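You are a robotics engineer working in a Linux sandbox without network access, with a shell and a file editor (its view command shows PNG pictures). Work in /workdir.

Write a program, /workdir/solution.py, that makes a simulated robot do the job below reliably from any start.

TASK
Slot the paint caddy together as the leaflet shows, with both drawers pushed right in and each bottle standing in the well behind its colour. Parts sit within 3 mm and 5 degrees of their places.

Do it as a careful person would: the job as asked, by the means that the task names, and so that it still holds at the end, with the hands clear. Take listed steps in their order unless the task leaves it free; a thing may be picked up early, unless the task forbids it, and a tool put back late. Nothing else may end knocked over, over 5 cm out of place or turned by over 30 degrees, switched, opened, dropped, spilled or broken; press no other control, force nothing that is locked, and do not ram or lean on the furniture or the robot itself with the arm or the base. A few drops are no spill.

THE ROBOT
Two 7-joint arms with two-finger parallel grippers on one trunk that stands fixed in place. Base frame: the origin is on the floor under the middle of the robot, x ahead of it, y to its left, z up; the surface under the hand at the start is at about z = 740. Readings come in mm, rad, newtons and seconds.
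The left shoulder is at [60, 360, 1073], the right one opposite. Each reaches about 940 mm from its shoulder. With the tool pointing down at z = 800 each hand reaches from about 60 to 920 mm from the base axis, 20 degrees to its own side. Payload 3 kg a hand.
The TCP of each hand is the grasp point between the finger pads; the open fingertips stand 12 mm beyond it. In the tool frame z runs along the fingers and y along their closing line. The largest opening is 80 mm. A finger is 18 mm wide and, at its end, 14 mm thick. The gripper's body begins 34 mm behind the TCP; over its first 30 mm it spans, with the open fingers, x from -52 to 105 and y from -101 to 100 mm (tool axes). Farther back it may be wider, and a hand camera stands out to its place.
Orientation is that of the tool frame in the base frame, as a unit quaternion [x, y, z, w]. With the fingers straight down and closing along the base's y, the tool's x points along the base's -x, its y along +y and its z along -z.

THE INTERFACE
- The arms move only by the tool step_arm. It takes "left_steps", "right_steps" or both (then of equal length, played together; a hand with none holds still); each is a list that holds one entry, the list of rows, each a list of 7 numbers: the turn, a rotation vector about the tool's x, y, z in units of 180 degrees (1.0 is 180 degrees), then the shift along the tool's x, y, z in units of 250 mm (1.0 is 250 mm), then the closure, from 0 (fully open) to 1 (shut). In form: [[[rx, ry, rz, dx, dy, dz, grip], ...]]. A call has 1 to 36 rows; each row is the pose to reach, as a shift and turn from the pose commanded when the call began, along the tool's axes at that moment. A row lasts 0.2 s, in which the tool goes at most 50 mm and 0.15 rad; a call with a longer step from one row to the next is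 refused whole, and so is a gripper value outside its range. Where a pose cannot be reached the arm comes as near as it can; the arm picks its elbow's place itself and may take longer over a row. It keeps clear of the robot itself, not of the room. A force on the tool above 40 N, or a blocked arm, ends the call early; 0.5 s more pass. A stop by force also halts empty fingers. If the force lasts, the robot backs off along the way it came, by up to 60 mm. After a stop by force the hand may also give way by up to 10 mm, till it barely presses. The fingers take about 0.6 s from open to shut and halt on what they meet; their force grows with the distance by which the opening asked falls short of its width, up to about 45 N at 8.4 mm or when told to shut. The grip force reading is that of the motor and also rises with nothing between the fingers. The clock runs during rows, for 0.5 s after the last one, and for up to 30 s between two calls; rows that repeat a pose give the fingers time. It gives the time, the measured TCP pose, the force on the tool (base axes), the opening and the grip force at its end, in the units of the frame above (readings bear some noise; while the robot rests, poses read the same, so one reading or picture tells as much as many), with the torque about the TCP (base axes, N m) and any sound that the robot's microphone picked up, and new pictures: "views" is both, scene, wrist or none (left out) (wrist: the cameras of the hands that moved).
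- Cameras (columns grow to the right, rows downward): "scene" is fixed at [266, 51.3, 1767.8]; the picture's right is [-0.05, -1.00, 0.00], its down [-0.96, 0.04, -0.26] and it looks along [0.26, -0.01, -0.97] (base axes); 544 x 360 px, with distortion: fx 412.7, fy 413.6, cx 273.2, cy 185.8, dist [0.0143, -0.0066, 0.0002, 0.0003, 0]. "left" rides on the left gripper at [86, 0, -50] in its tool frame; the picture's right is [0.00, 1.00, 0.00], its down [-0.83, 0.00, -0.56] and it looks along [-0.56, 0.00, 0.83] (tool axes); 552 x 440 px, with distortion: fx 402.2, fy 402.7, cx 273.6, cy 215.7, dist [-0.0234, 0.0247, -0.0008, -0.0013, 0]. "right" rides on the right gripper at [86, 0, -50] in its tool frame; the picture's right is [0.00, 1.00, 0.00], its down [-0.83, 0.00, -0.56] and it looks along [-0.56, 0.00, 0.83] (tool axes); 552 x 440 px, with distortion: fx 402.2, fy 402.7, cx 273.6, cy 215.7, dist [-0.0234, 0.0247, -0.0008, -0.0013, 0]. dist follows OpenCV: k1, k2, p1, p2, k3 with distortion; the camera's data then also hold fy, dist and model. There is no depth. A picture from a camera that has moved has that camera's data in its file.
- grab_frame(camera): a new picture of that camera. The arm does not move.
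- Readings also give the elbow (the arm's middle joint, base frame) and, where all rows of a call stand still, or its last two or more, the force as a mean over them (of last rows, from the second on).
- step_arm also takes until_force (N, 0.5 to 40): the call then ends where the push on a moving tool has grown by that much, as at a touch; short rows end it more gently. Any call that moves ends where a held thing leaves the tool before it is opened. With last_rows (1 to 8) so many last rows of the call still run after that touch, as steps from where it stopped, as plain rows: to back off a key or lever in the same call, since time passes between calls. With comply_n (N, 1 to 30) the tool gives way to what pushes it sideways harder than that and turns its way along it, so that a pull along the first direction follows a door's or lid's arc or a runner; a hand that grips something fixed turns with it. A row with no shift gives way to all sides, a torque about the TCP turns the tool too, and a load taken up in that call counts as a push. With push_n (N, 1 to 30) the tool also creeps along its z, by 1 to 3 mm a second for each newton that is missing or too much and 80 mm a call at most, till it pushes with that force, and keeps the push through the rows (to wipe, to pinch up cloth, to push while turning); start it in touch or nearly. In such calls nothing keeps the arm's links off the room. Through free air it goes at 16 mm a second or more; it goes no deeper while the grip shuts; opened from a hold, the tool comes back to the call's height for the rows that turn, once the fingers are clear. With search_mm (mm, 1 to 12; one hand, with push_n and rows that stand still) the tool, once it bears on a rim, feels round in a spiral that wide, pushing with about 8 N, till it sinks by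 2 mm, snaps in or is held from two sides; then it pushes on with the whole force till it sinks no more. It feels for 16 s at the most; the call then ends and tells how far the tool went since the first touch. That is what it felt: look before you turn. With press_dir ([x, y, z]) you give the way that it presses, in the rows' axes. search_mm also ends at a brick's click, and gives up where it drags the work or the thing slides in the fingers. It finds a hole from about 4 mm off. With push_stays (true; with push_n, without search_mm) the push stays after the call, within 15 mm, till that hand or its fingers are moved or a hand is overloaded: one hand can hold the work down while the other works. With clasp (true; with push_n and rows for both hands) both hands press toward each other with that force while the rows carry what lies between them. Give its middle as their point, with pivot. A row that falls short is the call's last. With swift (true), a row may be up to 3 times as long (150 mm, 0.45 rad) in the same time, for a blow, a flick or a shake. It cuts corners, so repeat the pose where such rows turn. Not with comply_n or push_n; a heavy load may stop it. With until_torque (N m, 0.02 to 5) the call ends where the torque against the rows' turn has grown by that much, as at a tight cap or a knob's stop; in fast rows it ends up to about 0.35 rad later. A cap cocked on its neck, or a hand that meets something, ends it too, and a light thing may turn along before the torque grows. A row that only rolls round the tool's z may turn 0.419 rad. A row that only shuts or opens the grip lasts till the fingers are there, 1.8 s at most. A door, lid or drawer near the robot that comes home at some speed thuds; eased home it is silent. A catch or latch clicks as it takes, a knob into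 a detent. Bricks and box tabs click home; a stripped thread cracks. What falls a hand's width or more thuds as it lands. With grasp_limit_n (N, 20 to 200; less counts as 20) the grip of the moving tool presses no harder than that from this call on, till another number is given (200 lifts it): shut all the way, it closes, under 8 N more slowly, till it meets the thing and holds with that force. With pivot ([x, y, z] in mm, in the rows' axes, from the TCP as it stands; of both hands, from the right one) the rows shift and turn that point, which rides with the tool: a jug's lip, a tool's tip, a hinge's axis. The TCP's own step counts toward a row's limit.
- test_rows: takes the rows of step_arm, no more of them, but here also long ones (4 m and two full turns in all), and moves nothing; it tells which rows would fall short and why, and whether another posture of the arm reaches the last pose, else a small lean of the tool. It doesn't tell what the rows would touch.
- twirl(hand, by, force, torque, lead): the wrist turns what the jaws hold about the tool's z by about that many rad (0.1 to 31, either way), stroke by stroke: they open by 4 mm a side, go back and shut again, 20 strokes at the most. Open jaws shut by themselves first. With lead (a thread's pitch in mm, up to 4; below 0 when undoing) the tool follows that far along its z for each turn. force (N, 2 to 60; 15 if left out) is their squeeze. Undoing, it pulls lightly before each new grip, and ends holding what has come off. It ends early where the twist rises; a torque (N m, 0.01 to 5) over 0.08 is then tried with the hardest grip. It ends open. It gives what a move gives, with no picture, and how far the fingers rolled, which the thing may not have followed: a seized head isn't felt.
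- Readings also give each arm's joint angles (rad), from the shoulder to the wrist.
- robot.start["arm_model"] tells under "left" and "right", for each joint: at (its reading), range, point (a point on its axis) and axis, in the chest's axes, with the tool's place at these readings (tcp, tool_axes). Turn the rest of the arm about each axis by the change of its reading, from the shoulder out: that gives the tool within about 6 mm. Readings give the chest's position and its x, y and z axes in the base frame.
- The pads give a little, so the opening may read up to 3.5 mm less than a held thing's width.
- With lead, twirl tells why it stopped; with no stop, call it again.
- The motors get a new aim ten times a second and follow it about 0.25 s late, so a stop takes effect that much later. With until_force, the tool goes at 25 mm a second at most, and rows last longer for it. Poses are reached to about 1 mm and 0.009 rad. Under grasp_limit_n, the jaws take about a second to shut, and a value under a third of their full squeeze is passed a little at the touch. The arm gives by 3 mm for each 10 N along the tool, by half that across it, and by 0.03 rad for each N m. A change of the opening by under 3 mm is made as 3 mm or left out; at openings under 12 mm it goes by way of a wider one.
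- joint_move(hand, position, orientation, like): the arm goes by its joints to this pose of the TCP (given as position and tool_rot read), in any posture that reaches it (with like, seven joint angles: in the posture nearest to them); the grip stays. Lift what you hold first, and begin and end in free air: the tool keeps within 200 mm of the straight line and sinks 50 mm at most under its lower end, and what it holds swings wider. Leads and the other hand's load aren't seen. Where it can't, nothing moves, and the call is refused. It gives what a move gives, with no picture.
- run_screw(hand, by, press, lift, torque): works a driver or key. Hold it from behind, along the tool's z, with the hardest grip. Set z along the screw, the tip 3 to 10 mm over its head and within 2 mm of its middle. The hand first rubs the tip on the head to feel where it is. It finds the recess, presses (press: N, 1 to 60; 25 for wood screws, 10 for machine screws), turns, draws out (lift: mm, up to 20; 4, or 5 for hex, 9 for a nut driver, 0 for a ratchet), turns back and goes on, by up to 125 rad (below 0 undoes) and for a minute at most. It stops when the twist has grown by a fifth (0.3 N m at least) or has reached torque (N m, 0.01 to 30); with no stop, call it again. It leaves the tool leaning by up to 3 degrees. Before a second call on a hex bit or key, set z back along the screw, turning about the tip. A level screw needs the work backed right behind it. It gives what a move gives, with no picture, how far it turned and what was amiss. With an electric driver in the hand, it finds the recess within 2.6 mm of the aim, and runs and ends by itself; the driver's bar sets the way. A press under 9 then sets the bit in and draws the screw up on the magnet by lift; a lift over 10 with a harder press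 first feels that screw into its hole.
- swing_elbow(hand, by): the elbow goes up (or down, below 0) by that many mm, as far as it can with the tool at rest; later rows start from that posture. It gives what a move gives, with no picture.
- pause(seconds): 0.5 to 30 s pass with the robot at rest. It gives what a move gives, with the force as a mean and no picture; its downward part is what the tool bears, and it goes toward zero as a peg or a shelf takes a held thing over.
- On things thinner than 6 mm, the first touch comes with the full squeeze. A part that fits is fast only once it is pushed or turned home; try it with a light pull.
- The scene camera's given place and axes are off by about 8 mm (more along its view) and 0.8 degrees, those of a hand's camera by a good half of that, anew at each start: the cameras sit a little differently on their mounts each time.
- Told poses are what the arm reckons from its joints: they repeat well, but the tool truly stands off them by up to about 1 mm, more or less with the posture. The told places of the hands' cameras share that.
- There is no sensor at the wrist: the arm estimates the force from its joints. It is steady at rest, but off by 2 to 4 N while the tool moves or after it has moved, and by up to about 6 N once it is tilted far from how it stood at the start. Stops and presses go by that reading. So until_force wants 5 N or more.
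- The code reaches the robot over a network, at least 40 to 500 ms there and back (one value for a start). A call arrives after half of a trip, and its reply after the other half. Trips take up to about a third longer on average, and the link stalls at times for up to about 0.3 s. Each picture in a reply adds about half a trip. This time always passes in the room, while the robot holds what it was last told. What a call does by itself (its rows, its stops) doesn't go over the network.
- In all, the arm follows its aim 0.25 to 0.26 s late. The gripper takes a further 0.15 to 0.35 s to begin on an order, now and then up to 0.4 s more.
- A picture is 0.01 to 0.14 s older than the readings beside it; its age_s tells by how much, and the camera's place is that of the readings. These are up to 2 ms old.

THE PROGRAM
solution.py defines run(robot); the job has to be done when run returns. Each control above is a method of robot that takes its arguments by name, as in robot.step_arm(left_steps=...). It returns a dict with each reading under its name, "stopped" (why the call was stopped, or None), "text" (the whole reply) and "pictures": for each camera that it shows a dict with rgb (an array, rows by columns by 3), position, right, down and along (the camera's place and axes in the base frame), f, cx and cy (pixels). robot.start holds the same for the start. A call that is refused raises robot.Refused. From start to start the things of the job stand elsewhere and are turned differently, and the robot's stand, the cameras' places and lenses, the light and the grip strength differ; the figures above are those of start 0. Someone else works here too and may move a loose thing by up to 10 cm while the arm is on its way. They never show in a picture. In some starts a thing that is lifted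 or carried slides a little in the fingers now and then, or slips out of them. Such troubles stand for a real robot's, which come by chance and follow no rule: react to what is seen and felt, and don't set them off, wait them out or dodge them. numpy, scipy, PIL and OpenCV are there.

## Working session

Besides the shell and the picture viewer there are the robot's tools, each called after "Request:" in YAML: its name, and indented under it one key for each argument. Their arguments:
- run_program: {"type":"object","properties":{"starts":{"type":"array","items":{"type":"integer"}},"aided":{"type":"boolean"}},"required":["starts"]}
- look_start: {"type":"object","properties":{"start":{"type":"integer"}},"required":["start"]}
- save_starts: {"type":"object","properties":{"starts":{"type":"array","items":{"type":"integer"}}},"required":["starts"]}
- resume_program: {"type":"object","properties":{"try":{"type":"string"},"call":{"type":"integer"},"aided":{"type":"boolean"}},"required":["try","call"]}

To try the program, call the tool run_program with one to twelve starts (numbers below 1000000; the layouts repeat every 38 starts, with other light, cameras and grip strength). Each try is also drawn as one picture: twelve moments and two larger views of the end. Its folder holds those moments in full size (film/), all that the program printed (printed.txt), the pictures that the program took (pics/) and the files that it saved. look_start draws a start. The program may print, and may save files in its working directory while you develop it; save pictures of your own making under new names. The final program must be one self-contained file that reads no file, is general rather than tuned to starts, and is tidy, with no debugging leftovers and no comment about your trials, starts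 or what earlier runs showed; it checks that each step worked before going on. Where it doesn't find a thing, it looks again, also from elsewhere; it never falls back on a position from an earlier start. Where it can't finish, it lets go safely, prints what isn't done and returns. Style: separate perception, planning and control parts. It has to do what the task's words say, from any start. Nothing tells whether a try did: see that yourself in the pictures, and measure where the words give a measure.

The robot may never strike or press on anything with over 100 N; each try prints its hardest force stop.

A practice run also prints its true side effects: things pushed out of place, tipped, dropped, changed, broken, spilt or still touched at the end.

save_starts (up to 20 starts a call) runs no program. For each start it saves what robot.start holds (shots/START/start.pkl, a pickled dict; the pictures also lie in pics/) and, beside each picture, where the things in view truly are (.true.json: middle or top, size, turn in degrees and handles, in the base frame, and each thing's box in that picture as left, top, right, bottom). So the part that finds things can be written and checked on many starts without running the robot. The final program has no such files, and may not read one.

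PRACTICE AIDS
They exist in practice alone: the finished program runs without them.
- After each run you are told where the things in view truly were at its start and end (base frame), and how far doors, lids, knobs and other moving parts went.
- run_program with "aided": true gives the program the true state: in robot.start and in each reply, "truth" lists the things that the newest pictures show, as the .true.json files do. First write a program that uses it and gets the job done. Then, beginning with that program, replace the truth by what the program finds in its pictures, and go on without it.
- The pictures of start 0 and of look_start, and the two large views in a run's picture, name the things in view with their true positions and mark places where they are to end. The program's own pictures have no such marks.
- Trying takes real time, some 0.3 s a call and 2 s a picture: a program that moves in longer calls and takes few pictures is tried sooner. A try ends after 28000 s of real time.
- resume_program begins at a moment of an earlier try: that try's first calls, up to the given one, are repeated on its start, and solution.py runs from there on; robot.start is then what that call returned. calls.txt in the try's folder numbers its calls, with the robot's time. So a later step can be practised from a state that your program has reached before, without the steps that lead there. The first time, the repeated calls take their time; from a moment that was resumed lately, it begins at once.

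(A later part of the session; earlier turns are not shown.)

```bash
cd /workdir; ls; wc -l src/*.py dev/*.py; cat src/a_head.py src/b_parts.py
```

```text
dev
pics
runs
shots
solution.py
src
start0
tmp
    96 src/a_head.py
   205 src/b_parts.py
   216 src/c_vision.py
   202 src/d_detect.py
   159 src/e_world.py
   399 src/f_plan.py
   115 src/g_control.py
   482 src/h_job.py
     9 dev/build.py
    25 dev/drops.py
    28 dev/e1.py
    39 dev/e2.py
    26 dev/e3.py
    20 dev/e4.py
    39 dev/e5.py
    21 dev/e6.py
    21 dev/e7.py
    51 dev/fake.py
   106 dev/hooks.py
    40 dev/lib0.py
     6 dev/ov.py
   104 dev/tools.py
  2409 total
"""Assemble the paint caddy: panels, top, drawers and bottles, in the leaflet's order.

The file has five parts: geometry and part models, perception, planning, control and the job.
Lengths are in mm, angles in rad, and poses are 4 x 4 matrices in the robot's base frame.
"""
import itertools
from collections import Counter
from dataclasses import dataclass
from functools import partial

import cv2
import numpy as np
from scipy import ndimage
from scipy.spatial.transform import Rotation

# ======================================================================================
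# Geometry
# ======================================================================================

TABLE = 740.0
X, Y, Z = np.eye(3)
rad = np.radians
inv = np.linalg.inv


def unit(v):
    v = np.asarray(v, float)
    return v / np.maximum(np.linalg.norm(v, axis=-1, keepdims=True), 1e-9)


def wrap(angle):
    return (angle + np.pi) % (2 * np.pi) - np.pi


def make_pose(position=(0, 0, 0), axes=None):
    pose = np.eye(4)
    pose[:3, 3] = position
    if axes is not None:
        pose[:3, :3] = axes
    return pose


def shift(x=0.0, y=0.0, z=0.0):
    return make_pose((x, y, z))


def turn(vector):
    return make_pose(axes=Rotation.from_rotvec(vector).as_matrix())


def twist(pose):
    """The rotation vector of a pose."""
    return Rotation.from_matrix(pose[:3, :3]).as_rotvec()


def nudge(six):
    """The pose for a shift (first three numbers) and a rotation vector (last three)."""
    return shift(*six[:3]) @ turn(six[3:])


def flat_pose(x, y, yaw, z=TABLE):
    return shift(x, y, z) @ turn(Z * yaw)


def yaw_of(pose):
    return np.arctan2(pose[1, 0], pose[0, 0])


def carry(pose, points):
    return np.asarray(points, float) @ pose[:3, :3].T + pose[:3, 3]


def gap(a, b):
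    """The distance and the angle between two poses."""
    return np.linalg.norm(a[:3, 3] - b[:3, 3]), np.linalg.norm(twist(inv(a) @ b))


def box(x, y, z):
    """A box as its lowest and highest corner; a single number is a size about zero."""
    return np.array([(-s / 2, s / 2) if np.isscalar(s) else sorted(s) for s in (x, y, z)], float).T


def corners(boxes):
    picks = np.array(list(itertools.product((0, 1), repeat=3)))
    return np.concatenate([b[picks, np.arange(3)] for b in boxes])


def rays_blocked(starts, end, boxes):
    """Which of the straight lines from the starts to the end pass through one of the boxes."""
    way = end - starts
    way = np.where(np.abs(way) < 1e-9, 1e-9, way)[:, None]
    a, b = ((boxes[:, k] + inset - starts[:, None]) / way for k, inset in ((0, 0.05), (1, -0.05)))
    enter, leave = np.minimum(a, b).max(2), np.maximum(a, b).min(2)
    return ((enter < leave) & (leave > 0) & (enter < 1)).any(1)


# ======================================================================================
# Part models
# ======================================================================================

def rectangle(width, depth, x=0.0, y=0.0):
    return np.array([(-1, -1), (1, -1), (1, 1), (-1, 1)]) * (width / 2, depth / 2) + (x, y)


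def circle(radius, x=0.0, y=0.0, sides=24):
    angles = np.arange(sides) * 2 * np.pi / sides
    return radius / np.cos(np.pi / sides) * np.c_[np.cos(angles), np.sin(angles)] + (x, y)


class Shape:
    """A rigid part: boxes that fill it, and sample points along its square edges.

    Each sample has the normals and widths of its two faces, and a sign: 1 on a ridge, -1 in a fold.
    """

    def __init__(self, kind, boxes):
        self.kind = kind
        self.boxes = np.array(boxes)
        self.hiding = self.boxes
        self.corners = corners(self.boxes)
        self.samples = np.zeros((0, 12))

    def add_edge(self, start, end, normals, widths, sign=1):
        length = np.linalg.norm(end - start)
        count = max(1, round(length / (3 if length > 10 else 1.5)))
        for share in (np.arange(count) + 0.75) / (count + 0.5):
            row = np.r_[start + share * (end - start), normals[0], normals[1], widths, sign]
            self.samples = np.vstack([self.samples, row])

    def add_rim(self, outline, level, wall, facing=1, sign=1, axes=np.eye(3)):
        """Edges round a flat face; the outline runs anticlockwise round material, clockwise round a hole."""
        points = np.c_[outline, np.full(len(outline), level)] @ axes
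        for start, end in zip(points, np.roll(points, -1, 0)):
            outward = unit(np.cross(end - start, np.cross(axes[0], axes[1])))
            self.add_edge(start, end, (facing * axes[2], outward), (20, wall), sign)

    def add_prism(self, outline, low, high, on_face=False, axes=np.eye(3)):
        """Edges of an extruded outline, which may stand on another face of the part."""
        self.add_rim(outline, high, high - low, axes=axes)
        self.add_rim(outline, low, high - low, *((1, -1) if on_face else (-1, 1)), axes=axes)
        points = np.c_[outline, np.zeros(len(outline))] @ axes
        normal = np.cross(axes[0], axes[1])
        for before, point, after in zip(np.roll(points, 1, 0), points, np.roll(points, -1, 0)):
            sides = np.array([point - before, after - point])
            self.add_edge(point + low * axes[2], point + high * axes[2], unit(np.cross(sides, normal)),
                          np.linalg.norm(sides, axis=1), np.sign(np.cross(*sides) @ normal))

    def edges(self, eye, up):
        """The edges that face the eye: points, tangents, and for the rim of a lit face the way into it."""
        points, normals = self.samples[:, :3], self.samples[:, 3:9].reshape(-1, 2, 3)
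        widths, ridge = self.samples[:, 9:11], self.samples[:, 11] > 0
        distance = np.linalg.norm(eye - points, axis=1, keepdims=True)
        facing = np.einsum("nkj,nj->nk", normals, (eye - points) / distance)
        tangents = np.cross(normals[:, 0], normals[:, 1])
        lit = (normals @ up > 0.7) & (facing > 0.1)
        inward = -self.samples[:, 11:] * (lit[:, :, None] * normals[:, ::-1]).sum(1)
        broad = (facing * widths / distance).max(1) > 0.016
        outline = ridge & ((facing > 0).sum(1) == 1) & (broad | (np.abs(tangents @ up) > 0.5))
        crease = ridge & (facing > 0.2).all(1)
        keep = lit.any(1) & (ridge | (facing > 0.1).all(1)) | outline | crease
        return points[keep], tangents[keep], inward[keep]


class Bottle(Shape):
    """A turned part, whose edges depend on where it is seen from."""

    PROFILE = np.array([(12, 3), (12, 46), (8, 54), (9, 54), (9, 64), (5, 67), (3.5, 78)], float)

    def __init__(self):
        super().__init__("bottle", [box(24, 24, (0, 50)), box(18, 18, (50, 65)), box(9, 9, (65, 78))])
        self.hiding = self.boxes * (0.7, 0.7, 1)

    def edges(self, eye, up):
        toward = unit([eye[0], eye[1], 0])
        across = np.cross(Z, toward)
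        away = np.hypot(eye[0], eye[1])
        points, tangents = [], []
        for k in (0, 3, 5):
            (r0, z0), (r1, z1) = self.PROFILE[k:k + 2]
            slope = (r1 - r0) / (z1 - z0)
            cosine = (r0 + slope * (eye[2] - z0)) / max(away, 1e-3)
            if abs(cosine) < 0.8:
                for side, z in itertools.product((-1, 1), np.arange(z0 + 1.5, z1 - 1, 2.0)):
                    spoke = cosine * toward + side * np.sqrt(1 - cosine ** 2) * across
                    points.append((r0 + slope * (z - z0)) * spoke + z * Z)
                    tangents.append(unit(slope * spoke + Z))
        for radius, z, side in ((3.5, 78, -1), (9, 64, -1), (9, 54, 1), (12.3, 35, 1), (12.3, 16, 1)):
            for angle in np.linspace(-1, 1, 4 + int(radius / 2)):
                spoke = side * np.cos(angle) * toward + np.sin(angle) * across
                if side < 0 or away > 3 * radius:
                    points.append(radius * spoke + z * Z)
                    tangents.append(np.cross(Z, spoke))
        return np.array(points), np.array(tangents), np.zeros((len(points), 3))


BASE_HEIGHT, PANEL_HEIGHT, PLATE, BLOCK, TAB = 16.0, 44.0, 8.0, 22.0, 8.0
PANEL_LEVEL, TOP_LEVEL = BASE_HEIGHT + PANEL_HEIGHT / 2, BASE_HEIGHT + PANEL_HEIGHT
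SLOT_X, SLOT_Y, BACK_SLOT_Y = (-66.0, 0.0, 66.0), -4.0, 33.0
WELL_X, WELL_Y, DOT_Y = (-38.0, 0.0, 38.0), -4.0, -32.5
DRAWER_X, DRAWER_Y = (-33.0, 33.0), -3.0
HOLDER_Y = (-63.0, -21.0, 21.0, 63.0)


def slotted_board(kind, boxes, height, slots):
    shape = Shape(kind, boxes)
    shape.add_prism(rectangle(150, 86), 0, height)
    for x in slots:
        shape.add_rim(rectangle(6.5, 30.5, x, SLOT_Y)[::-1], height, 8)
    shape.add_rim(rectangle(80.5, 6.5, 0, BACK_SLOT_Y)[::-1], height, 8)
    return shape


def top_shape():
    block = box(114, (WELL_Y - 18, WELL_Y + 18), (PLATE, BLOCK))
    shape = slotted_board("top", [box(150, 86, (0, PLATE)), block], PLATE, SLOT_X[::2])
    shape.add_prism(rectangle(114, 36, 0, WELL_Y), PLATE, BLOCK, on_face=True)
    for x in WELL_X:
        shape.add_rim(circle(12.8, x, WELL_Y)[::-1], BLOCK, 15)
        shape.add_rim(circle(6.4, x, DOT_Y, 12)[::-1], PLATE, 1)
    return shape


def panel_shape(kind, length, tab):
    """A panel about its middle: x along it, y through it, z from one bevelled tab to the other."""
    shape = Shape(kind, [box(length, 6, PANEL_HEIGHT), box(tab, 6, 60)])
    shape.hiding = shape.boxes - [[[0]], [[2]]] * np.array([-Z, Z])
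    side = [(tab / 2, -28), (tab / 2, -22), (length / 2, -22), (length / 2, 22), (tab / 2, 22), (tab / 2, 28)]
    shape.add_prism(np.vstack([side, -np.array(side)]), -3, 3, axes=np.array([X, Z, -Y]))
    shape.samples = shape.samples[np.abs(shape.samples[:, 2]) < 27.9]
    for face, end in itertools.product((-Y, Y), (-Z, Z)):
        middle = 3 * face + 28 * end
        shape.add_edge(middle - tab / 2 * X, middle + tab / 2 * X, (0.8 * face + 0.6 * end, face), (20, 20))
    return shape


def drawer_shape():
    """An open box; its white, notched front is toward -y."""
    walls = [box((26 * s, 29 * s), 66, (0, 42)) for s in (-1, 1)] + [box(58, (30, 33), (0, 42))]
    shape = Shape("drawer", walls + [box(58, (-33, -30), (0, 42)), box(58, 66, (0, 3))])
    shape.add_prism(rectangle(58, 66), 0, 42)
    shape.add_rim(rectangle(52, 60)[::-1], 42, 39)
    x, y, z = shape.samples[:, :3].T
    shape.samples = shape.samples[~((np.abs(x) < 13) & (y < -29) & (z > 41))]
    return shape


def holder_shape():
    shape = Shape("holder", [box(150, 160, (0, BASE_HEIGHT))])
    shape.add_prism(rectangle(150, 160), 0, BASE_HEIGHT)
    return shape


def leaflet_shape(ends=(-450, 450)):
    """The leaflet as a leaning wall: z runs up it from its lower edge, and it is read from -y."""
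    return Shape("leaflet", [box(ends, (-6, 200), (0, 300))])


LEAFLET_LEAN = rad(25)
BASE = slotted_board("base", [box(150, 86, (0, BASE_HEIGHT))], BASE_HEIGHT, SLOT_X)
TOP, DRAWER, HOLDER, BOTTLE = top_shape(), drawer_shape(), holder_shape(), Bottle()
SHORT_PANEL, BACK_PANEL = panel_shape("panel", 66, 30), panel_shape("panel", 138, 80)


class Thing:
    """One part in the room. A part that is seated in another one moves with it."""

    def __init__(self, name, shape, pose=np.eye(4), colour=None):
        self.name, self.shape, self.colour = name, shape, colour
        self.parent, self.children = None, []
        self.local = pose

    @property
    def pose(self):
        return self.local if self.parent is None else self.parent.pose @ self.local

    @pose.setter
    def pose(self, pose):
        self.local = pose if self.parent is None else inv(self.parent.pose) @ pose

    @property
    def upright(self):
        return self.pose[2, 2] > 0.97

    def seat(self, parent, local):
        self.unseat()
        self.parent, self.local = parent, local
        parent.children.append(self)

    def unseat(self):
        if self.parent is not None:
            self.local = self.pose
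            self.parent.children.remove(self)
            self.parent = None

    def family(self):
        return [self] + [t for child in self.children for t in child.family()]

    def root(self):
        return self if self.parent is None else self.parent.root()
```

```bash
cd /workdir; cat src/c_vision.py
```

```text
# ======================================================================================
# Perception
# ======================================================================================

CAMERA_PLACE = (86, 0, -50)


class Mount:
    """What has been learnt about one hand's camera: its error on the mount and its colour cast."""

    def __init__(self):
        self.error = np.zeros(6)
        self.cast = None


def finger_boxes(opening):
    half = opening / 2
    return np.array([b for s in (-1, 1) for b in (box(19, (s * half, s * (half + 15)), (-8, 12)),
                                                  box(22, (s * half, s * (half + 22)), (-20, -8)),
                                                  box(22, (s * half, s * (half + 27)), (-36, -20)))])


class View:
    """One picture from a hand's camera, with the tool's pose and opening at that time."""

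    def __init__(self, picture, mount, tool, opening):
        self.rgb = picture["rgb"].astype(np.float32)
        axes = np.c_[picture["right"], picture["down"], picture["along"]]
        self.told = make_pose(carry(tool, CAMERA_PLACE), Rotation.from_matrix(axes).as_matrix())
        self.focal = np.array([picture["f"], picture.get("fy", picture["f"])])
        self.centre = np.array([picture["cx"], picture["cy"]])
        self.distortion = picture.get("dist", np.zeros(5))
        self.mount, self.tool, self.opening = mount, tool, opening
        self.error = np.zeros(6)
        self.memo = {}

    @property
    def pose(self):
        return self.told @ nudge(self.mount.error + self.error)

    @property
    def eye(self):
        return self.pose[:3, 3]

    def project(self, points):
        local = carry(inv(self.pose), points)
        x, y = np.moveaxis(np.clip(local[..., :2] / np.maximum(local[..., 2:], 1), -1.5, 1.5), -1, 0)
        k1, k2, p1, p2, k3 = self.distortion
        r2 = x * x + y * y
        radial = 1 + r2 * (k1 + r2 * (k2 + r2 * k3))
        bent = np.stack([x * radial + 2 * p1 * x * y + p2 * (r2 + 2 * x * x),
                         y * radial + 2 * p2 * x * y + p1 * (r2 + 2 * y * y)], -1)
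        return bent * self.focal + self.centre

    def on_level(self, pixel, z):
        """Where the ray of a pixel meets a level plane."""
        ray = self.pose[:3, :3] @ np.r_[(np.asarray(pixel) - self.centre) / self.focal, 1]
        return self.eye + ray * (z - self.eye[2]) / min(ray[2], -0.05)

    def sample(self, image, pixels):
        grid = pixels.astype(np.float32).reshape(len(pixels), -1, 2)
        values = cv2.remap(image, grid[..., 0], grid[..., 1], cv2.INTER_LINEAR, borderMode=cv2.BORDER_REPLICATE)
        return values.reshape(pixels.shape[:-1] + image.shape[2:])

    def in_frame(self, pixels, margin=4):
        return ((pixels > margin) & (pixels < np.array(self.rgb.shape[1::-1]) - 1 - margin)).all(-1)

    def sees(self, points, things):
        """Which points lie in the picture and behind neither the fingers nor one of the things."""
        seen = self.in_frame(self.project(points))
        fingers = finger_boxes(self.opening) + np.array([[-1.5], [1.5]])
        for pose, boxes in [(self.tool, fingers)] + [(t.pose, t.shape.hiding) for t in things]:
            if seen.any():
                back = inv(pose)
                seen[seen] = ~rays_blocked(carry(back, points[seen]), carry(back, self.eye), boxes)
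        return seen

    @property
    def tint(self):
        """Per pixel: log red over green and log blue over green, both relative to the mat, and log brightness."""
        if "tint" not in self.memo:
            logs = np.log(cv2.GaussianBlur(self.rgb, (0, 0), 1) + 4)
            tint = np.dstack([logs[..., 0] - logs[..., 1], logs[..., 2] - logs[..., 1], logs.mean(2)])
            if self.mount.cast is None:
                values = tint[::4, ::4].reshape(-1, 3)
                for spread in (9, 0.12, 0.06):
                    middle = np.median(values, axis=0)
                    values = values[np.abs(values - middle)[:, :2].max(1) < spread]
                self.mount.cast = np.median(values, axis=0)
            self.memo["tint"] = tint - self.mount.cast.astype(np.float32)
        return self.memo["tint"]

    def mask(self, colour):
        """Which pixels have the named colour, as zeros and ones."""
        if colour not in self.memo:
            red, blue, light = np.moveaxis(self.tint, 2, 0)
            tests = {"red": lambda: (red > 0.65) & (blue > -0.55),
                     "green": lambda: (red < -0.25) & (blue < -0.25),
                     "blue": lambda: (blue > 0.3) & (red < -0.1),
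                     "white": lambda: (light > 0.2) & (red - blue < 0.36) & (red - blue > 0.08) | (light > 0.75) & (
                         np.abs(red - blue) < 0.3),
                     "pale": lambda: (red - blue > 0.2) | (light > 0.55),
                     "mat": lambda: (np.abs(red) < 0.09) & (np.abs(blue) < 0.11) & (np.abs(red - blue) < 0.13) & (
                         light < 0.6)}
            self.memo[colour] = tests[colour]().astype(np.float32)
        return self.memo[colour]


def find_edges(view, thing, scene, reach):
    """Look within reach (mm) of each visible model edge for the edge in the picture.

    Returns the model points (in the world), the edges' normals in the picture, how far along these the
    edges were found (pixels), a weight that is 0 where there is none, and which are rims of lit faces.
    """
    pose = thing.pose
    points, tangents, inward = thing.shape.edges(carry(inv(pose), view.eye), pose[2, :3])
    points, tangents, inward = carry(pose, points), tangents @ pose[:3, :3].T, inward @ pose[:3, :3].T
    lit = inward.any(1)
    keep = view.sees(points, scene) & (lit | (reach < 2) | (thing.shape is BOTTLE) | (not thing.upright))
    if not keep.any():
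        return np.zeros((0, 3)), np.zeros((0, 2)), np.zeros(0), np.zeros(0), np.zeros(0, bool)
    points, tangents, inward, lit = points[keep], tangents[keep], inward[keep], lit[keep]
    pixels = view.project(points)
    along = unit(view.project(points + 0.1 * tangents) - pixels)
    normals = along[:, ::-1] * (1, -1)
    normals[((view.project(points + 0.1 * inward) - pixels) * normals).sum(1) < 0] *= -1

    radius = np.clip(reach * view.focal[0] / np.linalg.norm(points - view.eye, axis=1), 2, 30)
    half = int(2 * radius.max()) + 5
    offsets = np.arange(-half, half + 1) / 2
    grid = pixels[:, None] + offsets[:, None] * normals[:, None]
    profile = sum(view.sample(view.rgb, grid + k * along[:, None]) for k in (-1.5, 0, 1.5)) / 3
    slope = ndimage.gaussian_filter1d(profile, 1.4, axis=1, order=1) * 2
    strength = np.sqrt((slope ** 2).mean(2))
    peaks = (strength >= np.roll(strength, 1, 1)) & (strength > np.roll(strength, -1, 1))
    peaks &= (np.abs(offsets) <= radius[:, None]) & (~lit[:, None] | (slope[..., 0] > 0))
    merit = peaks * np.minimum(strength, 25) * np.exp(-(offsets / radius[:, None]) ** 2)
    rows, best = np.arange(len(points)), np.clip(merit.argmax(1), 1, 2 * half - 1)
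    before, peak, after = (strength[rows, best + k] for k in (-1, 0, 1))
    found = offsets[best] + np.clip(0.25 * (before - after) / np.minimum(before - 2 * peak + after, -1e-6), -0.5, 0.5)
    weight = (merit.max(1) > 0) * np.clip((peak - 2) / 10, 0, 1)
    return points, normals, found, weight, lit


def support(view, thing, scene):
    """The share of a thing's visible edges that the picture shows in their place, and their number."""
    points, _, found, weight, lit = find_edges(view, thing, scene, 1.0)
    counted = lit if lit.sum() >= 30 else np.ones(len(lit), bool)
    allowed = np.maximum(1.0, 0.6 * view.focal[0] / np.linalg.norm(points - view.eye, axis=1))
    agree = (weight > 0.1) & (np.abs(found) < allowed)
    return (agree[counted].mean() if counted.any() else 0.0), int(counted.sum())


def looseness(shifts, turns, axes=np.eye(3)):
    """A prior on a pose as an information matrix, from spreads along and about three axes (mm, degrees)."""
    frame = np.kron(np.eye(2), axes)
    return frame @ np.diag(np.r_[shifts, rad(turns)] ** -2.0) @ frame.T


ON_TABLE = looseness((30, 30, 0.5), (0.15, 0.15, 20))
ROUGHLY_ON_TABLE = looseness((30, 30, 5), (0.7, 0.7, 20))
ANYHOW = looseness((30, 30, 10), (15, 15, 20))


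def fit(views, things, scene, priors, reaches=(6, 3, 1.5, 0.8), calibrate=False, skip=()):
    """Move each thing, with all that is seated in it, till its edges lie on those in the pictures.

    With calibrate, the camera's error on its mount and a small error of each view are fitted too.
    Pairs (view, thing) in skip are left out.
    """
    count = len(things)
    if calibrate:
        priors = [*priors, looseness((6, 6, 6), (0.7, 0.7, 0.7))] + [looseness((0.3,) * 3, (0.04,) * 3)] * len(views)
    starts = [thing.pose for thing in things]
    state = np.zeros((len(priors), 6))
    if calibrate:
        state[count:] = [views[0].mount.error] + [view.error for view in views]
    prior = np.zeros((state.size, state.size))
    for k, block in enumerate(priors):
        prior[6 * k:6 * k + 6, 6 * k:6 * k + 6] = block
    for reach in reaches:
        matches = []
        for (v, view), (t, thing) in itertools.product(enumerate(views), enumerate(things)):
            if (view, thing) not in skip:
                parts = [find_edges(view, member, scene, reach) for member in thing.family()]
                points, normals, found, weight, _ = (np.concatenate(column) for column in zip(*parts))
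                if len(points):
                    aims = (view.project(points) * normals).sum(1) + found
                    matches.append((v, t, carry(inv(thing.pose), points), normals, aims, weight))
        for tighten in (1.0, 0.6, 0.4):
            hessian, gradient = prior.copy(), -prior @ state.ravel()
            for v, t, local, normals, aims, weight in matches:
                view, pose, camera = views[v], things[t].pose, views[v].pose
                points = carry(pose, local)
                seen = carry(inv(camera), points)
                scale = view.focal[0] / seen[:, 2]
                errors = aims - (view.project(points) * normals).sum(1)
                weights = 2 * weight / (1 + (errors / np.maximum(0.5, 0.6 * tighten * reach * scale)) ** 2) ** 2
                pull = scale[:, None] * np.c_[normals, -(normals * seen[:, :2]).sum(1) / seen[:, 2]]
                world = pull @ camera[:3, :3].T
                jacobian, blocks = np.c_[world, np.cross(points - pose[:3, 3], world)], [t]
                if calibrate:
                    own = -np.c_[pull, np.cross(seen, pull)]
                    jacobian, blocks = np.c_[jacobian, own, own], [t, count, count + 1 + v]
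                index = (6 * np.array(blocks)[:, None] + np.arange(6)).ravel()
                hessian[np.ix_(index, index)] += jacobian.T @ (weights[:, None] * jacobian)
                gradient[index] += jacobian.T @ (weights * errors)
            state += np.linalg.solve(hessian, gradient).reshape(-1, 6)
            for thing, start, six in zip(things, starts, state):
                thing.pose = make_pose(start[:3, 3] + six[:3], turn(six[3:])[:3, :3] @ start[:3, :3])
            if calibrate:
                views[0].mount.error = state[count].copy()
                for view, six in zip(views, state[count + 1:]):
                    view.error = six.copy()
```

```bash
cd /workdir; cat src/d_detect.py
```

```text
COLOURS = ("red", "green", "blue")
SEARCH_CELL = 1.5
SEARCH_DIRECTIONS = 16


def rim_maps(view, low, shape, z):
    """For each direction, how much each cell of a level plane looks like the rim of a lit, pale face."""
    key = (tuple(low), shape, z)
    if key not in view.memo:
        rows, columns = np.mgrid[:shape[0], :shape[1]] * SEARCH_CELL
        pixels = view.project(np.dstack([low[0] + rows, low[1] + columns, np.full(shape, z)]))
        blur = 0.4 * SEARCH_CELL * view.focal[0] / max(view.eye[2] - z, 60)
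        image = np.log(view.sample(cv2.GaussianBlur(view.rgb[..., 0], (0, 0), blur), pixels) + 8)
        pale = cv2.dilate(view.sample(view.mask("pale"), pixels), np.ones((3, 3))) * view.in_frame(pixels)
        slope = np.dstack([cv2.Sobel(image, cv2.CV_32F, *order) for order in ((0, 1), (1, 0))]) / 8
        strength = np.clip(np.linalg.norm(slope, axis=2) / 0.08, 0, 1) * pale
        angles = np.arange(SEARCH_DIRECTIONS) * 2 * np.pi / SEARCH_DIRECTIONS
        agree = np.maximum(unit(slope) @ np.array([np.cos(angles), np.sin(angles)]), 0) ** 4
        view.memo[key] = [np.ascontiguousarray(cv2.dilate(np.float32(strength * agree[..., k]), np.ones((3, 3)))[::2, ::2])
                          for k in range(SEARCH_DIRECTIONS)]
    return view.memo[key]


def rim_template(thing, rest):
    """Points on the rims that a thing and its seated parts show from above, and the way into each face."""
    eye = 1e6 * Z
    members = [(member.shape, rest @ inv(thing.pose) @ member.pose) for member in thing.family()]
    rims = []
    for shape, pose in members:
        points, _, inward = shape.edges(carry(inv(pose), eye), pose[2, :3])
        rims.append(np.c_[carry(pose, points), inward @ pose[:3, :3].T][inward.any(1)])
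    rims = np.vstack(rims)
    for shape, pose in members:
        above = carry(inv(pose), rims[:, :3] + 0.3 * rims[:, 3:] + 0.1 * Z)
        rims = rims[~rays_blocked(above, carry(inv(pose), eye), shape.hiding)]
    return rims[np.linspace(0, len(rims) - 1, min(len(rims), 90)).astype(int)]


def propose_by_rims(view, thing, rest, centre, span, count=4):
    """Likely poses of a thing that rests as told within span of the centre, the best first."""
    rims = rim_template(thing, rest)
    radius = np.linalg.norm(rims[:, :2], axis=1).max()
    step, border = 2 * SEARCH_CELL, 42
    size = 2 * int(span / step) + 1
    low = np.round(centre[:2]) - (size // 2 + border) * step
    maps = [rim_maps(view, low, (2 * (size + 2 * border),) * 2, round(z)) for z in rims[:, 2]]
    best, best_yaw = np.zeros((2, size, size), np.float32)
    for yaw in np.linspace(0, 2 * np.pi, int(1.3 * radius) + 10, endpoint=False):
        spin = turn(Z * yaw)
        cells = np.round(carry(spin, rims[:, :3])[:, :2] / step).astype(int) + border
        directions = np.round((np.arctan2(rims[:, 4], rims[:, 3]) + yaw) * SEARCH_DIRECTIONS / (2 * np.pi)).astype(int)
        total = np.zeros((size, size), np.float32)
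        for level, (row, column), direction in zip(maps, cells, directions):
            total += level[direction % SEARCH_DIRECTIONS][row:row + size, column:column + size]
        best_yaw[total > best] = yaw
        best = np.maximum(best, total)
    peaks = np.argwhere((best == ndimage.maximum_filter(best, 9)) & (best > 0.4 * len(rims)))
    peaks = sorted(peaks, key=lambda cell: -best[tuple(cell)])[:count]
    return [flat_pose(*(low + (cell + border) * step), best_yaw[tuple(cell)] + flip, 0) @ rest
            for cell in peaks for flip in (0, np.pi)[:1 if thing.shape.kind == "panel" else 2]]


def bottle_match(view, colour, pose, offsets):
    """How well the picture's colours fit a bottle at this pose, shifted by each of the offsets."""
    eye = carry(inv(pose), view.eye)
    toward = unit(eye * (1, 1, 0))
    across = np.cross(Z, toward)
    own, white = view.mask(colour), view.mask("white")
    bands = [(own, ((12, 6, 0), (12, 12, 0), (12, 38, 0), (12, 43, 0), (10.5, 49, 0.5))),
             (white, ((9, 57, 0), (9, 61, 0), (7, 65.5, 1.3), (4.3, 72, 0.1), (1.5, 78, 9))),
             (np.maximum(own, white), ((12, 20, 0), (12, 30, 0)))]
    scores = []
    for image, rings in bands:
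        spokes = [np.cos(a) * toward + np.sin(a) * across for a in (-0.8, 0, 0.8)]
        points = np.array([r * spoke + z * Z for r, z, _ in rings for spoke in spokes])
        normals = unit([spoke + slope * Z for _, _, slope in rings for spoke in spokes])
        weights = np.maximum((normals * unit(eye - points)).sum(1), 0.01)
        pixels = view.project(carry(pose, points) + offsets[:, None])
        scores.append((view.sample(image, pixels) * view.in_frame(pixels, 0)) @ weights / weights.sum())
    beside = np.array([side * 16 * across + z * Z for side in (-1, 1) for z in (6, 25, 42)])
    outside = 1 - view.sample(own, view.project(carry(pose, beside) + offsets[:, None])).mean(1)
    return np.sqrt(scores[0] * scores[1]) * (0.7 + 0.3 * scores[2]) * outside


def propose_bottles(view, thing, rest, centre, span, count=3):
    """Likely poses of a bottle that rests as told, from the patches of its colour."""
    _, _, stats, middles = cv2.connectedComponentsWithStats(view.mask(thing.colour).astype(np.uint8))
    grid = np.array([(x, y, 0) for x in range(-36, 37, 3) for y in range(-36, 37, 3)], float)
    middle = carry(rest, 30 * Z)
    found = []
    for pixel in middles[1:][stats[1:, cv2.CC_STAT_AREA] > 20]:
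        spot = view.on_level(pixel, middle[2])
        if np.abs(spot - centre)[:2].max() < span + 30:
            for yaw in np.arange(0, 2 * np.pi, 0.2) if rest[2, 2] < 0.9 else (0,):
                pose = flat_pose(*spot[:2], yaw, 0) @ shift(*-middle[:2]) @ rest
                scores = bottle_match(view, thing.colour, pose, grid)
                found.append((scores.max(), shift(*grid[scores > scores.max() - 0.01].mean(0)) @ pose))
    return [pose for score, pose in sorted(found, key=lambda f: -f[0])[:count] if score > 0.5]


def patch(view, image, thing, points, scene):
    """The mean of a picture at those of a thing's points that are in sight, or None."""
    points = carry(thing.pose, points)
    seen = view.sees(points, scene)
    return view.sample(image, view.project(points[seen])[None])[0].mean(0) if seen.sum() >= 2 else None


def bottle_colour(view, bottle, scene):
    """The share of a bottle's visible body, above and below the label, that has its colour."""
    points = np.vstack([np.c_[circle(12, sides=12), np.full(12, z)] for z in (6, 12, 38, 43)])
    facing = (points * (1, 1, 0) / 12 * unit(carry(inv(bottle.pose), view.eye) - points)).sum(1) > 0.2
    share = patch(view, view.mask(bottle.colour), bottle, points[facing], scene) if facing.any() else None
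    return 1.0 if share is None else share


def dot_colours(view, top, scene):
    """The colour of the dot before each well, or None where it is hidden or is none of the three."""
    colours = []
    for x in WELL_X:
        points = np.c_[circle(2.5, x, DOT_Y, 6), np.full(6, PLATE)]
        red, blue, _ = tint if (tint := patch(view, view.tint, top, points, scene)) is not None else (0.2, -0.2, 0)
        colours.append("red" if red > 0.5 else "blue" if blue > 0.05 and red < 0 else "green" if red < -0.08 else None)
    return colours


def looks_right(view, thing, scene):
    """Colour tests that tell a part from those with a like outline, and its front from its back."""
    def tint(points):
        return patch(view, view.tint, thing, np.array(points, float), scene)

    kind = thing.shape.kind
    if kind == "bottle":
        return bottle_match(view, thing.colour, thing.pose, np.zeros((1, 3)))[0] > 0.6
    if kind == "drawer" and thing.upright:
        front, back = (tint([(x, y, 42) for x in (-24, -20, -16, 16, 20, 24)]) for y in (-31.5, 31.5))
        return front is not None and back is not None and (back - front) @ (1, -1, 0) > 0.04
    if kind == "base" and not thing.children:
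        slot, board = (tint([(x, y, BASE_HEIGHT) for y in (-12, -4, 4)]) for x in (0, 12))
        return slot is not None and board is not None and board[2] - slot[2] > 0.3
    return True


def family_support(view, thing, scene):
    shares, counts = np.array([support(view, member, scene) for member in thing.family()]).T
    return shares @ counts / max(counts.sum(), 1), counts.sum()


def overlaps(thing, others):
    """Whether a thing is where another one is already known to be."""
    for other in others:
        near = carry(inv(other.pose) @ thing.pose, thing.shape.boxes[0].mean(0))
        low, high = other.shape.corners.min(0), other.shape.corners.max(0)
        if other.root() is not thing and ((near > low - 1) & (near < high + 1)).all():
            return True
    return False


def detect(view, thing, rests, others, centre, span):
    """Search a view for a thing in any of the ways it can rest. It gets the pose found, or keeps its own."""
    before, scene = thing.pose, others + thing.family()
    propose = propose_bottles if thing.shape is BOTTLE else propose_by_rims
    best = (0.0, before)
    for rest in rests:
        for pose in propose(view, thing, rest, centre, span):
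            thing.pose = pose
            fit([view], [thing], scene, [ON_TABLE if view.mount.error.any() else ROUGHLY_ON_TABLE], (4, 2.5, 1.5, 0.8))
            share, count = family_support(view, thing, scene)
            enough = count >= (20 if thing.shape is BOTTLE else 0.6 * len(rim_template(thing, rest)))
            if enough and share > best[0] and not overlaps(thing, others) and looks_right(view, thing, scene):
                best = (share, thing.pose)
        if best[0] > 0.85:
            break
    found = best[0] > (0.5 if thing.shape is BOTTLE else 0.7)
    thing.pose = best[1] if found else before
    return found


def leaflet_pose(x, y, yaw):
    return flat_pose(x, y, yaw) @ turn(-X * LEAFLET_LEAN)


def detect_leaflet(views, leaflet):
    """Find the lower edge of the leaflet: the long straight border where the mat gives way to white card."""
    xs, ys = np.arange(600, 1150, 3.0), np.arange(-420, 421, 3.0)
    ground = np.dstack([*np.meshgrid(xs, ys, indexing="ij"), np.full((len(xs), len(ys)), TABLE)])
    border = np.zeros(ground.shape[:2], np.float32)
    for view in views:
        before, behind = view.project(ground - 4 * X), view.project(ground + 4 * X)
        edge = view.sample(view.mask("mat"), before) * view.sample(view.mask("white"), behind)
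        border = np.maximum(border, edge * view.in_frame(behind))
    best = (0.0, None)
    for slope in np.linspace(-0.2, 0.2, 41):
        sheared = np.array([np.roll(border[:, k], -round(slope * y / 3)) for k, y in enumerate(ys)]).T
        scores = ndimage.uniform_filter(sheared, (2, 140), mode="constant")
        row, column = np.unravel_index(scores.argmax(), scores.shape)
        if scores[row, column] > best[0]:
            best = (scores[row, column], leaflet_pose(xs[row] + slope * ys[column], ys[column], -np.pi / 2 - slope))
    if best[0] > 0.35:
        leaflet.pose = best[1]
    return best[0] > 0.35
```

```bash
cd /workdir; cat src/e_world.py
```

```text
FLOOR_CELL = 5.0
FLOOR_PLAN = np.dstack([*np.meshgrid(np.arange(200, 1101, FLOOR_CELL), np.arange(-600, 601, FLOOR_CELL), indexing="ij"),
                        np.full((181, 241), TABLE)])
STANDING = shift(z=TABLE)
NUDGED = looseness((3, 3, 1), (0.3, 0.3, 3))


def set_on_table(thing):
    """Correct a thing's pose so that it rests flat on the table, on the side that is nearest to it."""
    pose = thing.pose
    axis = np.abs(pose[2, :3]).argmax()
    up = pose[:3, axis] * np.sign(pose[2, axis])
    pose = make_pose(pose[:3, 3], (turn(unit(np.cross(up, Z)) * np.arccos(min(up[2], 1))) @ pose)[:3, :3])
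    thing.pose = shift(z=TABLE - lowest(pose, thing.shape.boxes)) @ pose


def in_the_fingers(tool):
    """A prior for a held part: it can slide and turn only in the plane of the pads."""
    return looseness((3, 0.6, 3), (0.6, 4, 0.6), tool[:3, :3])


def drawer_front(view, caddy, x):
    """Where a drawer's white front meets the base, as a y in the caddy's frame, or None if no front shows."""
    ys = np.arange(-42, -30, 0.25)
    line = np.array([[(x + across, y, BASE_HEIGHT) for across in range(-22, 23, 4)] for y in ys])
    board, front = (view.sample(view.tint, view.project(carry(caddy.pose, line + step))) for step in (-1.2 * Y, 1.2 * Z))
    contrast = np.median((board - front) @ (1, -1, 0), axis=1)
    return ys[contrast > 0.9 * contrast.max()].mean() if contrast.max() > 0.08 else None


class World:
    """What is known of the table: where the parts are, and where the mat is bare."""

    def __init__(self):
        self.holder, self.base, self.top = Thing("panel holder", HOLDER), Thing("base", BASE), Thing("top", TOP)
        self.panels = [Thing("short panel", SHORT_PANEL) for _ in SLOT_X] + [Thing("back panel", BACK_PANEL)]
        for panel, y in zip(self.panels, HOLDER_Y):
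            panel.seat(self.holder, shift(0, y, PANEL_LEVEL))
        self.drawers = [Thing("drawer", DRAWER) for _ in DRAWER_X]
        self.bottles = [Thing(colour + " bottle", BOTTLE, colour=colour) for colour in COLOURS]
        self.leaflet = Thing("leaflet", leaflet_shape(), leaflet_pose(FLOOR_PLAN[-1, 0, 0], 0, -np.pi / 2))
        self.parts = [self.holder, self.top, self.base, *self.drawers, *self.bottles, *self.panels]
        self.missing = [thing for thing in self.parts if thing.parent is None]
        self.bare = np.zeros(FLOOR_PLAN.shape[:2], bool)
        self.dot_votes = np.zeros((len(WELL_X), len(COLOURS)))

    def scene(self):
        """All parts whose place is known."""
        return [thing for thing in self.parts if thing.root() not in self.missing]

    def standing(self):
        """The known parts that rest on the table by themselves."""
        return [thing for thing in self.scene() if thing.parent is None]

    def obstacles(self, *without):
        return [t for t in self.scene() if t.root() in self.parts and t not in without] + [self.leaflet]

    def skyline(self, point):
        """The height of the tallest part near a point."""
        near = [t for t in self.obstacles()[:-1] if np.linalg.norm((t.pose[:3, 3] - point)[:2]) < 130]
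        return max((carry(t.pose, t.shape.corners)[:, 2].max() for t in near), default=TABLE)

    def is_loose(self, thing):
        return thing.parent is None and thing not in (self.holder, self.base, self.leaflet)

    def lose(self, thing):
        thing.unseat()
        if thing not in self.missing:
            self.missing.append(thing)

    def search(self, view, thing, centre, span):
        """Look for a thing near the centre; it counts as known again if it is found."""
        others = [other for other in self.scene() if other not in thing.family()]
        found = detect(view, thing, [STANDING], others, centre, span)
        if found and thing in self.missing:
            self.missing.remove(thing)
        return found

    def track(self, view, thing, prior):
        """Refit a thing where it is thought to be. Returns whether it is there, or None if the view cannot tell."""
        before, scene = thing.pose, self.scene()
        count = family_support(view, thing, scene)[1]
        if count < 14:
            return None
        fit([view], [thing], scene, [16 * prior], (1.5, 0.8))
        near, share = thing.pose, family_support(view, thing, scene)[0]
        if share < 0.92:
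            thing.pose = before
            fit([view], [thing], scene, [prior])
            wide_share = family_support(view, thing, scene)[0]
            thing.pose, share = (thing.pose, wide_share) if wide_share > share + 0.06 else (near, share)
        if thing.shape is BOTTLE:
            share = min(share + 0.2, 1.5 * bottle_colour(view, thing, scene))
        if share > 0.6:
            return True
        thing.pose = before
        return False if count >= (30 if thing.shape is BOTTLE else 50) and share < 0.45 else None

    def observe(self, view):
        """Bring all that stands in a view up to date. Returns the things that were seen."""
        seen = []
        for thing in self.standing():
            set_on_table(thing)
            there = self.track(view, thing, NUDGED)
            if there:
                seen.append(thing)
            elif there is not None:
                self.lose(thing)
        for thing in list(self.missing):
            centre = thing.pose[:3, 3]
            if view.in_frame(view.project(centre), -150) and self.search(view, thing, centre, 130):
                seen.append(thing)
        if self.top.root() in seen and self.top.upright:
            for well, colour in enumerate(dot_colours(view, self.top, self.scene())):
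                self.dot_votes[well] += np.array(COLOURS) == colour
        return seen

    def well_colours(self):
        """The colour that belongs to each well, or None while the dots seen leave it in doubt."""
        orders = sorted(itertools.permutations(range(len(COLOURS))), key=lambda o: -self.dot_votes[range(len(o)), o].sum())
        best, second = (self.dot_votes[range(len(order)), order].sum() for order in orders[:2])
        return [COLOURS[k] for k in orders[0]] if best >= second + 2 else None

    def discover(self, views, things):
        """Search whole views for those of the things that are missing."""
        for view, thing in itertools.product(views, things):
            if thing in self.missing:
                self.search(view, thing, view.on_level(view.centre, TABLE), 300)

    def calibrate(self, views):
        """Fit one camera's error on its mount, together with the wooden parts that its views show."""
        things, scene = [t for t in self.standing() if t.shape is not BOTTLE], self.scene()
        priors = [ON_TABLE] * len(things)
        for thing in things:
            set_on_table(thing)
        fit(views, things, scene, priors, (10, 10, 6, 3, 1.5), calibrate=True)
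        moved = [(view, thing) for view in views for thing in things if family_support(view, thing, scene)[0] < 0.5]
        fit(views, things, scene, priors, (1.5, 0.8, 0.8), calibrate=True, skip=moved)

    def map_mat(self, views):
        """Note where the mat is bare, or is covered only by parts that are kept track of."""
        for view in views:
            seen = view.sees(FLOOR_PLAN.reshape(-1, 3), []).reshape(self.bare.shape)
            self.bare |= seen & (view.sample(view.mask("mat"), view.project(FLOOR_PLAN)) > 0.5)
        along = np.arange(-450, 451, FLOOR_CELL)
        behind = flat_pose(*self.leaflet.pose[:2, 3], yaw_of(self.leaflet.pose)) @ shift(y=30)
        beside = along[self.room(carry(behind, along[:, None] * X)) > 12]
        self.leaflet.shape = leaflet_shape((beside[beside < 0].max(initial=-450), beside[beside > 0].min(initial=450)))
        for thing in self.standing():
            extent = np.abs(thing.shape.corners).max(0) + 20
            self.bare |= (np.abs(carry(inv(thing.pose), FLOOR_PLAN)) < extent)[..., :2].all(2)

    def room(self, points):
        """How far each point is from the table's edge and from all that is no part of the job."""
        distance = ndimage.distance_transform_edt(np.pad(self.bare, 1)) * FLOOR_CELL
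        cells = (points - FLOOR_PLAN[0, 0]).reshape(-1, 3)[:, :2] / FLOOR_CELL + 1
        return ndimage.map_coordinates(distance, cells.T, order=1).reshape(points.shape[:-1])
```

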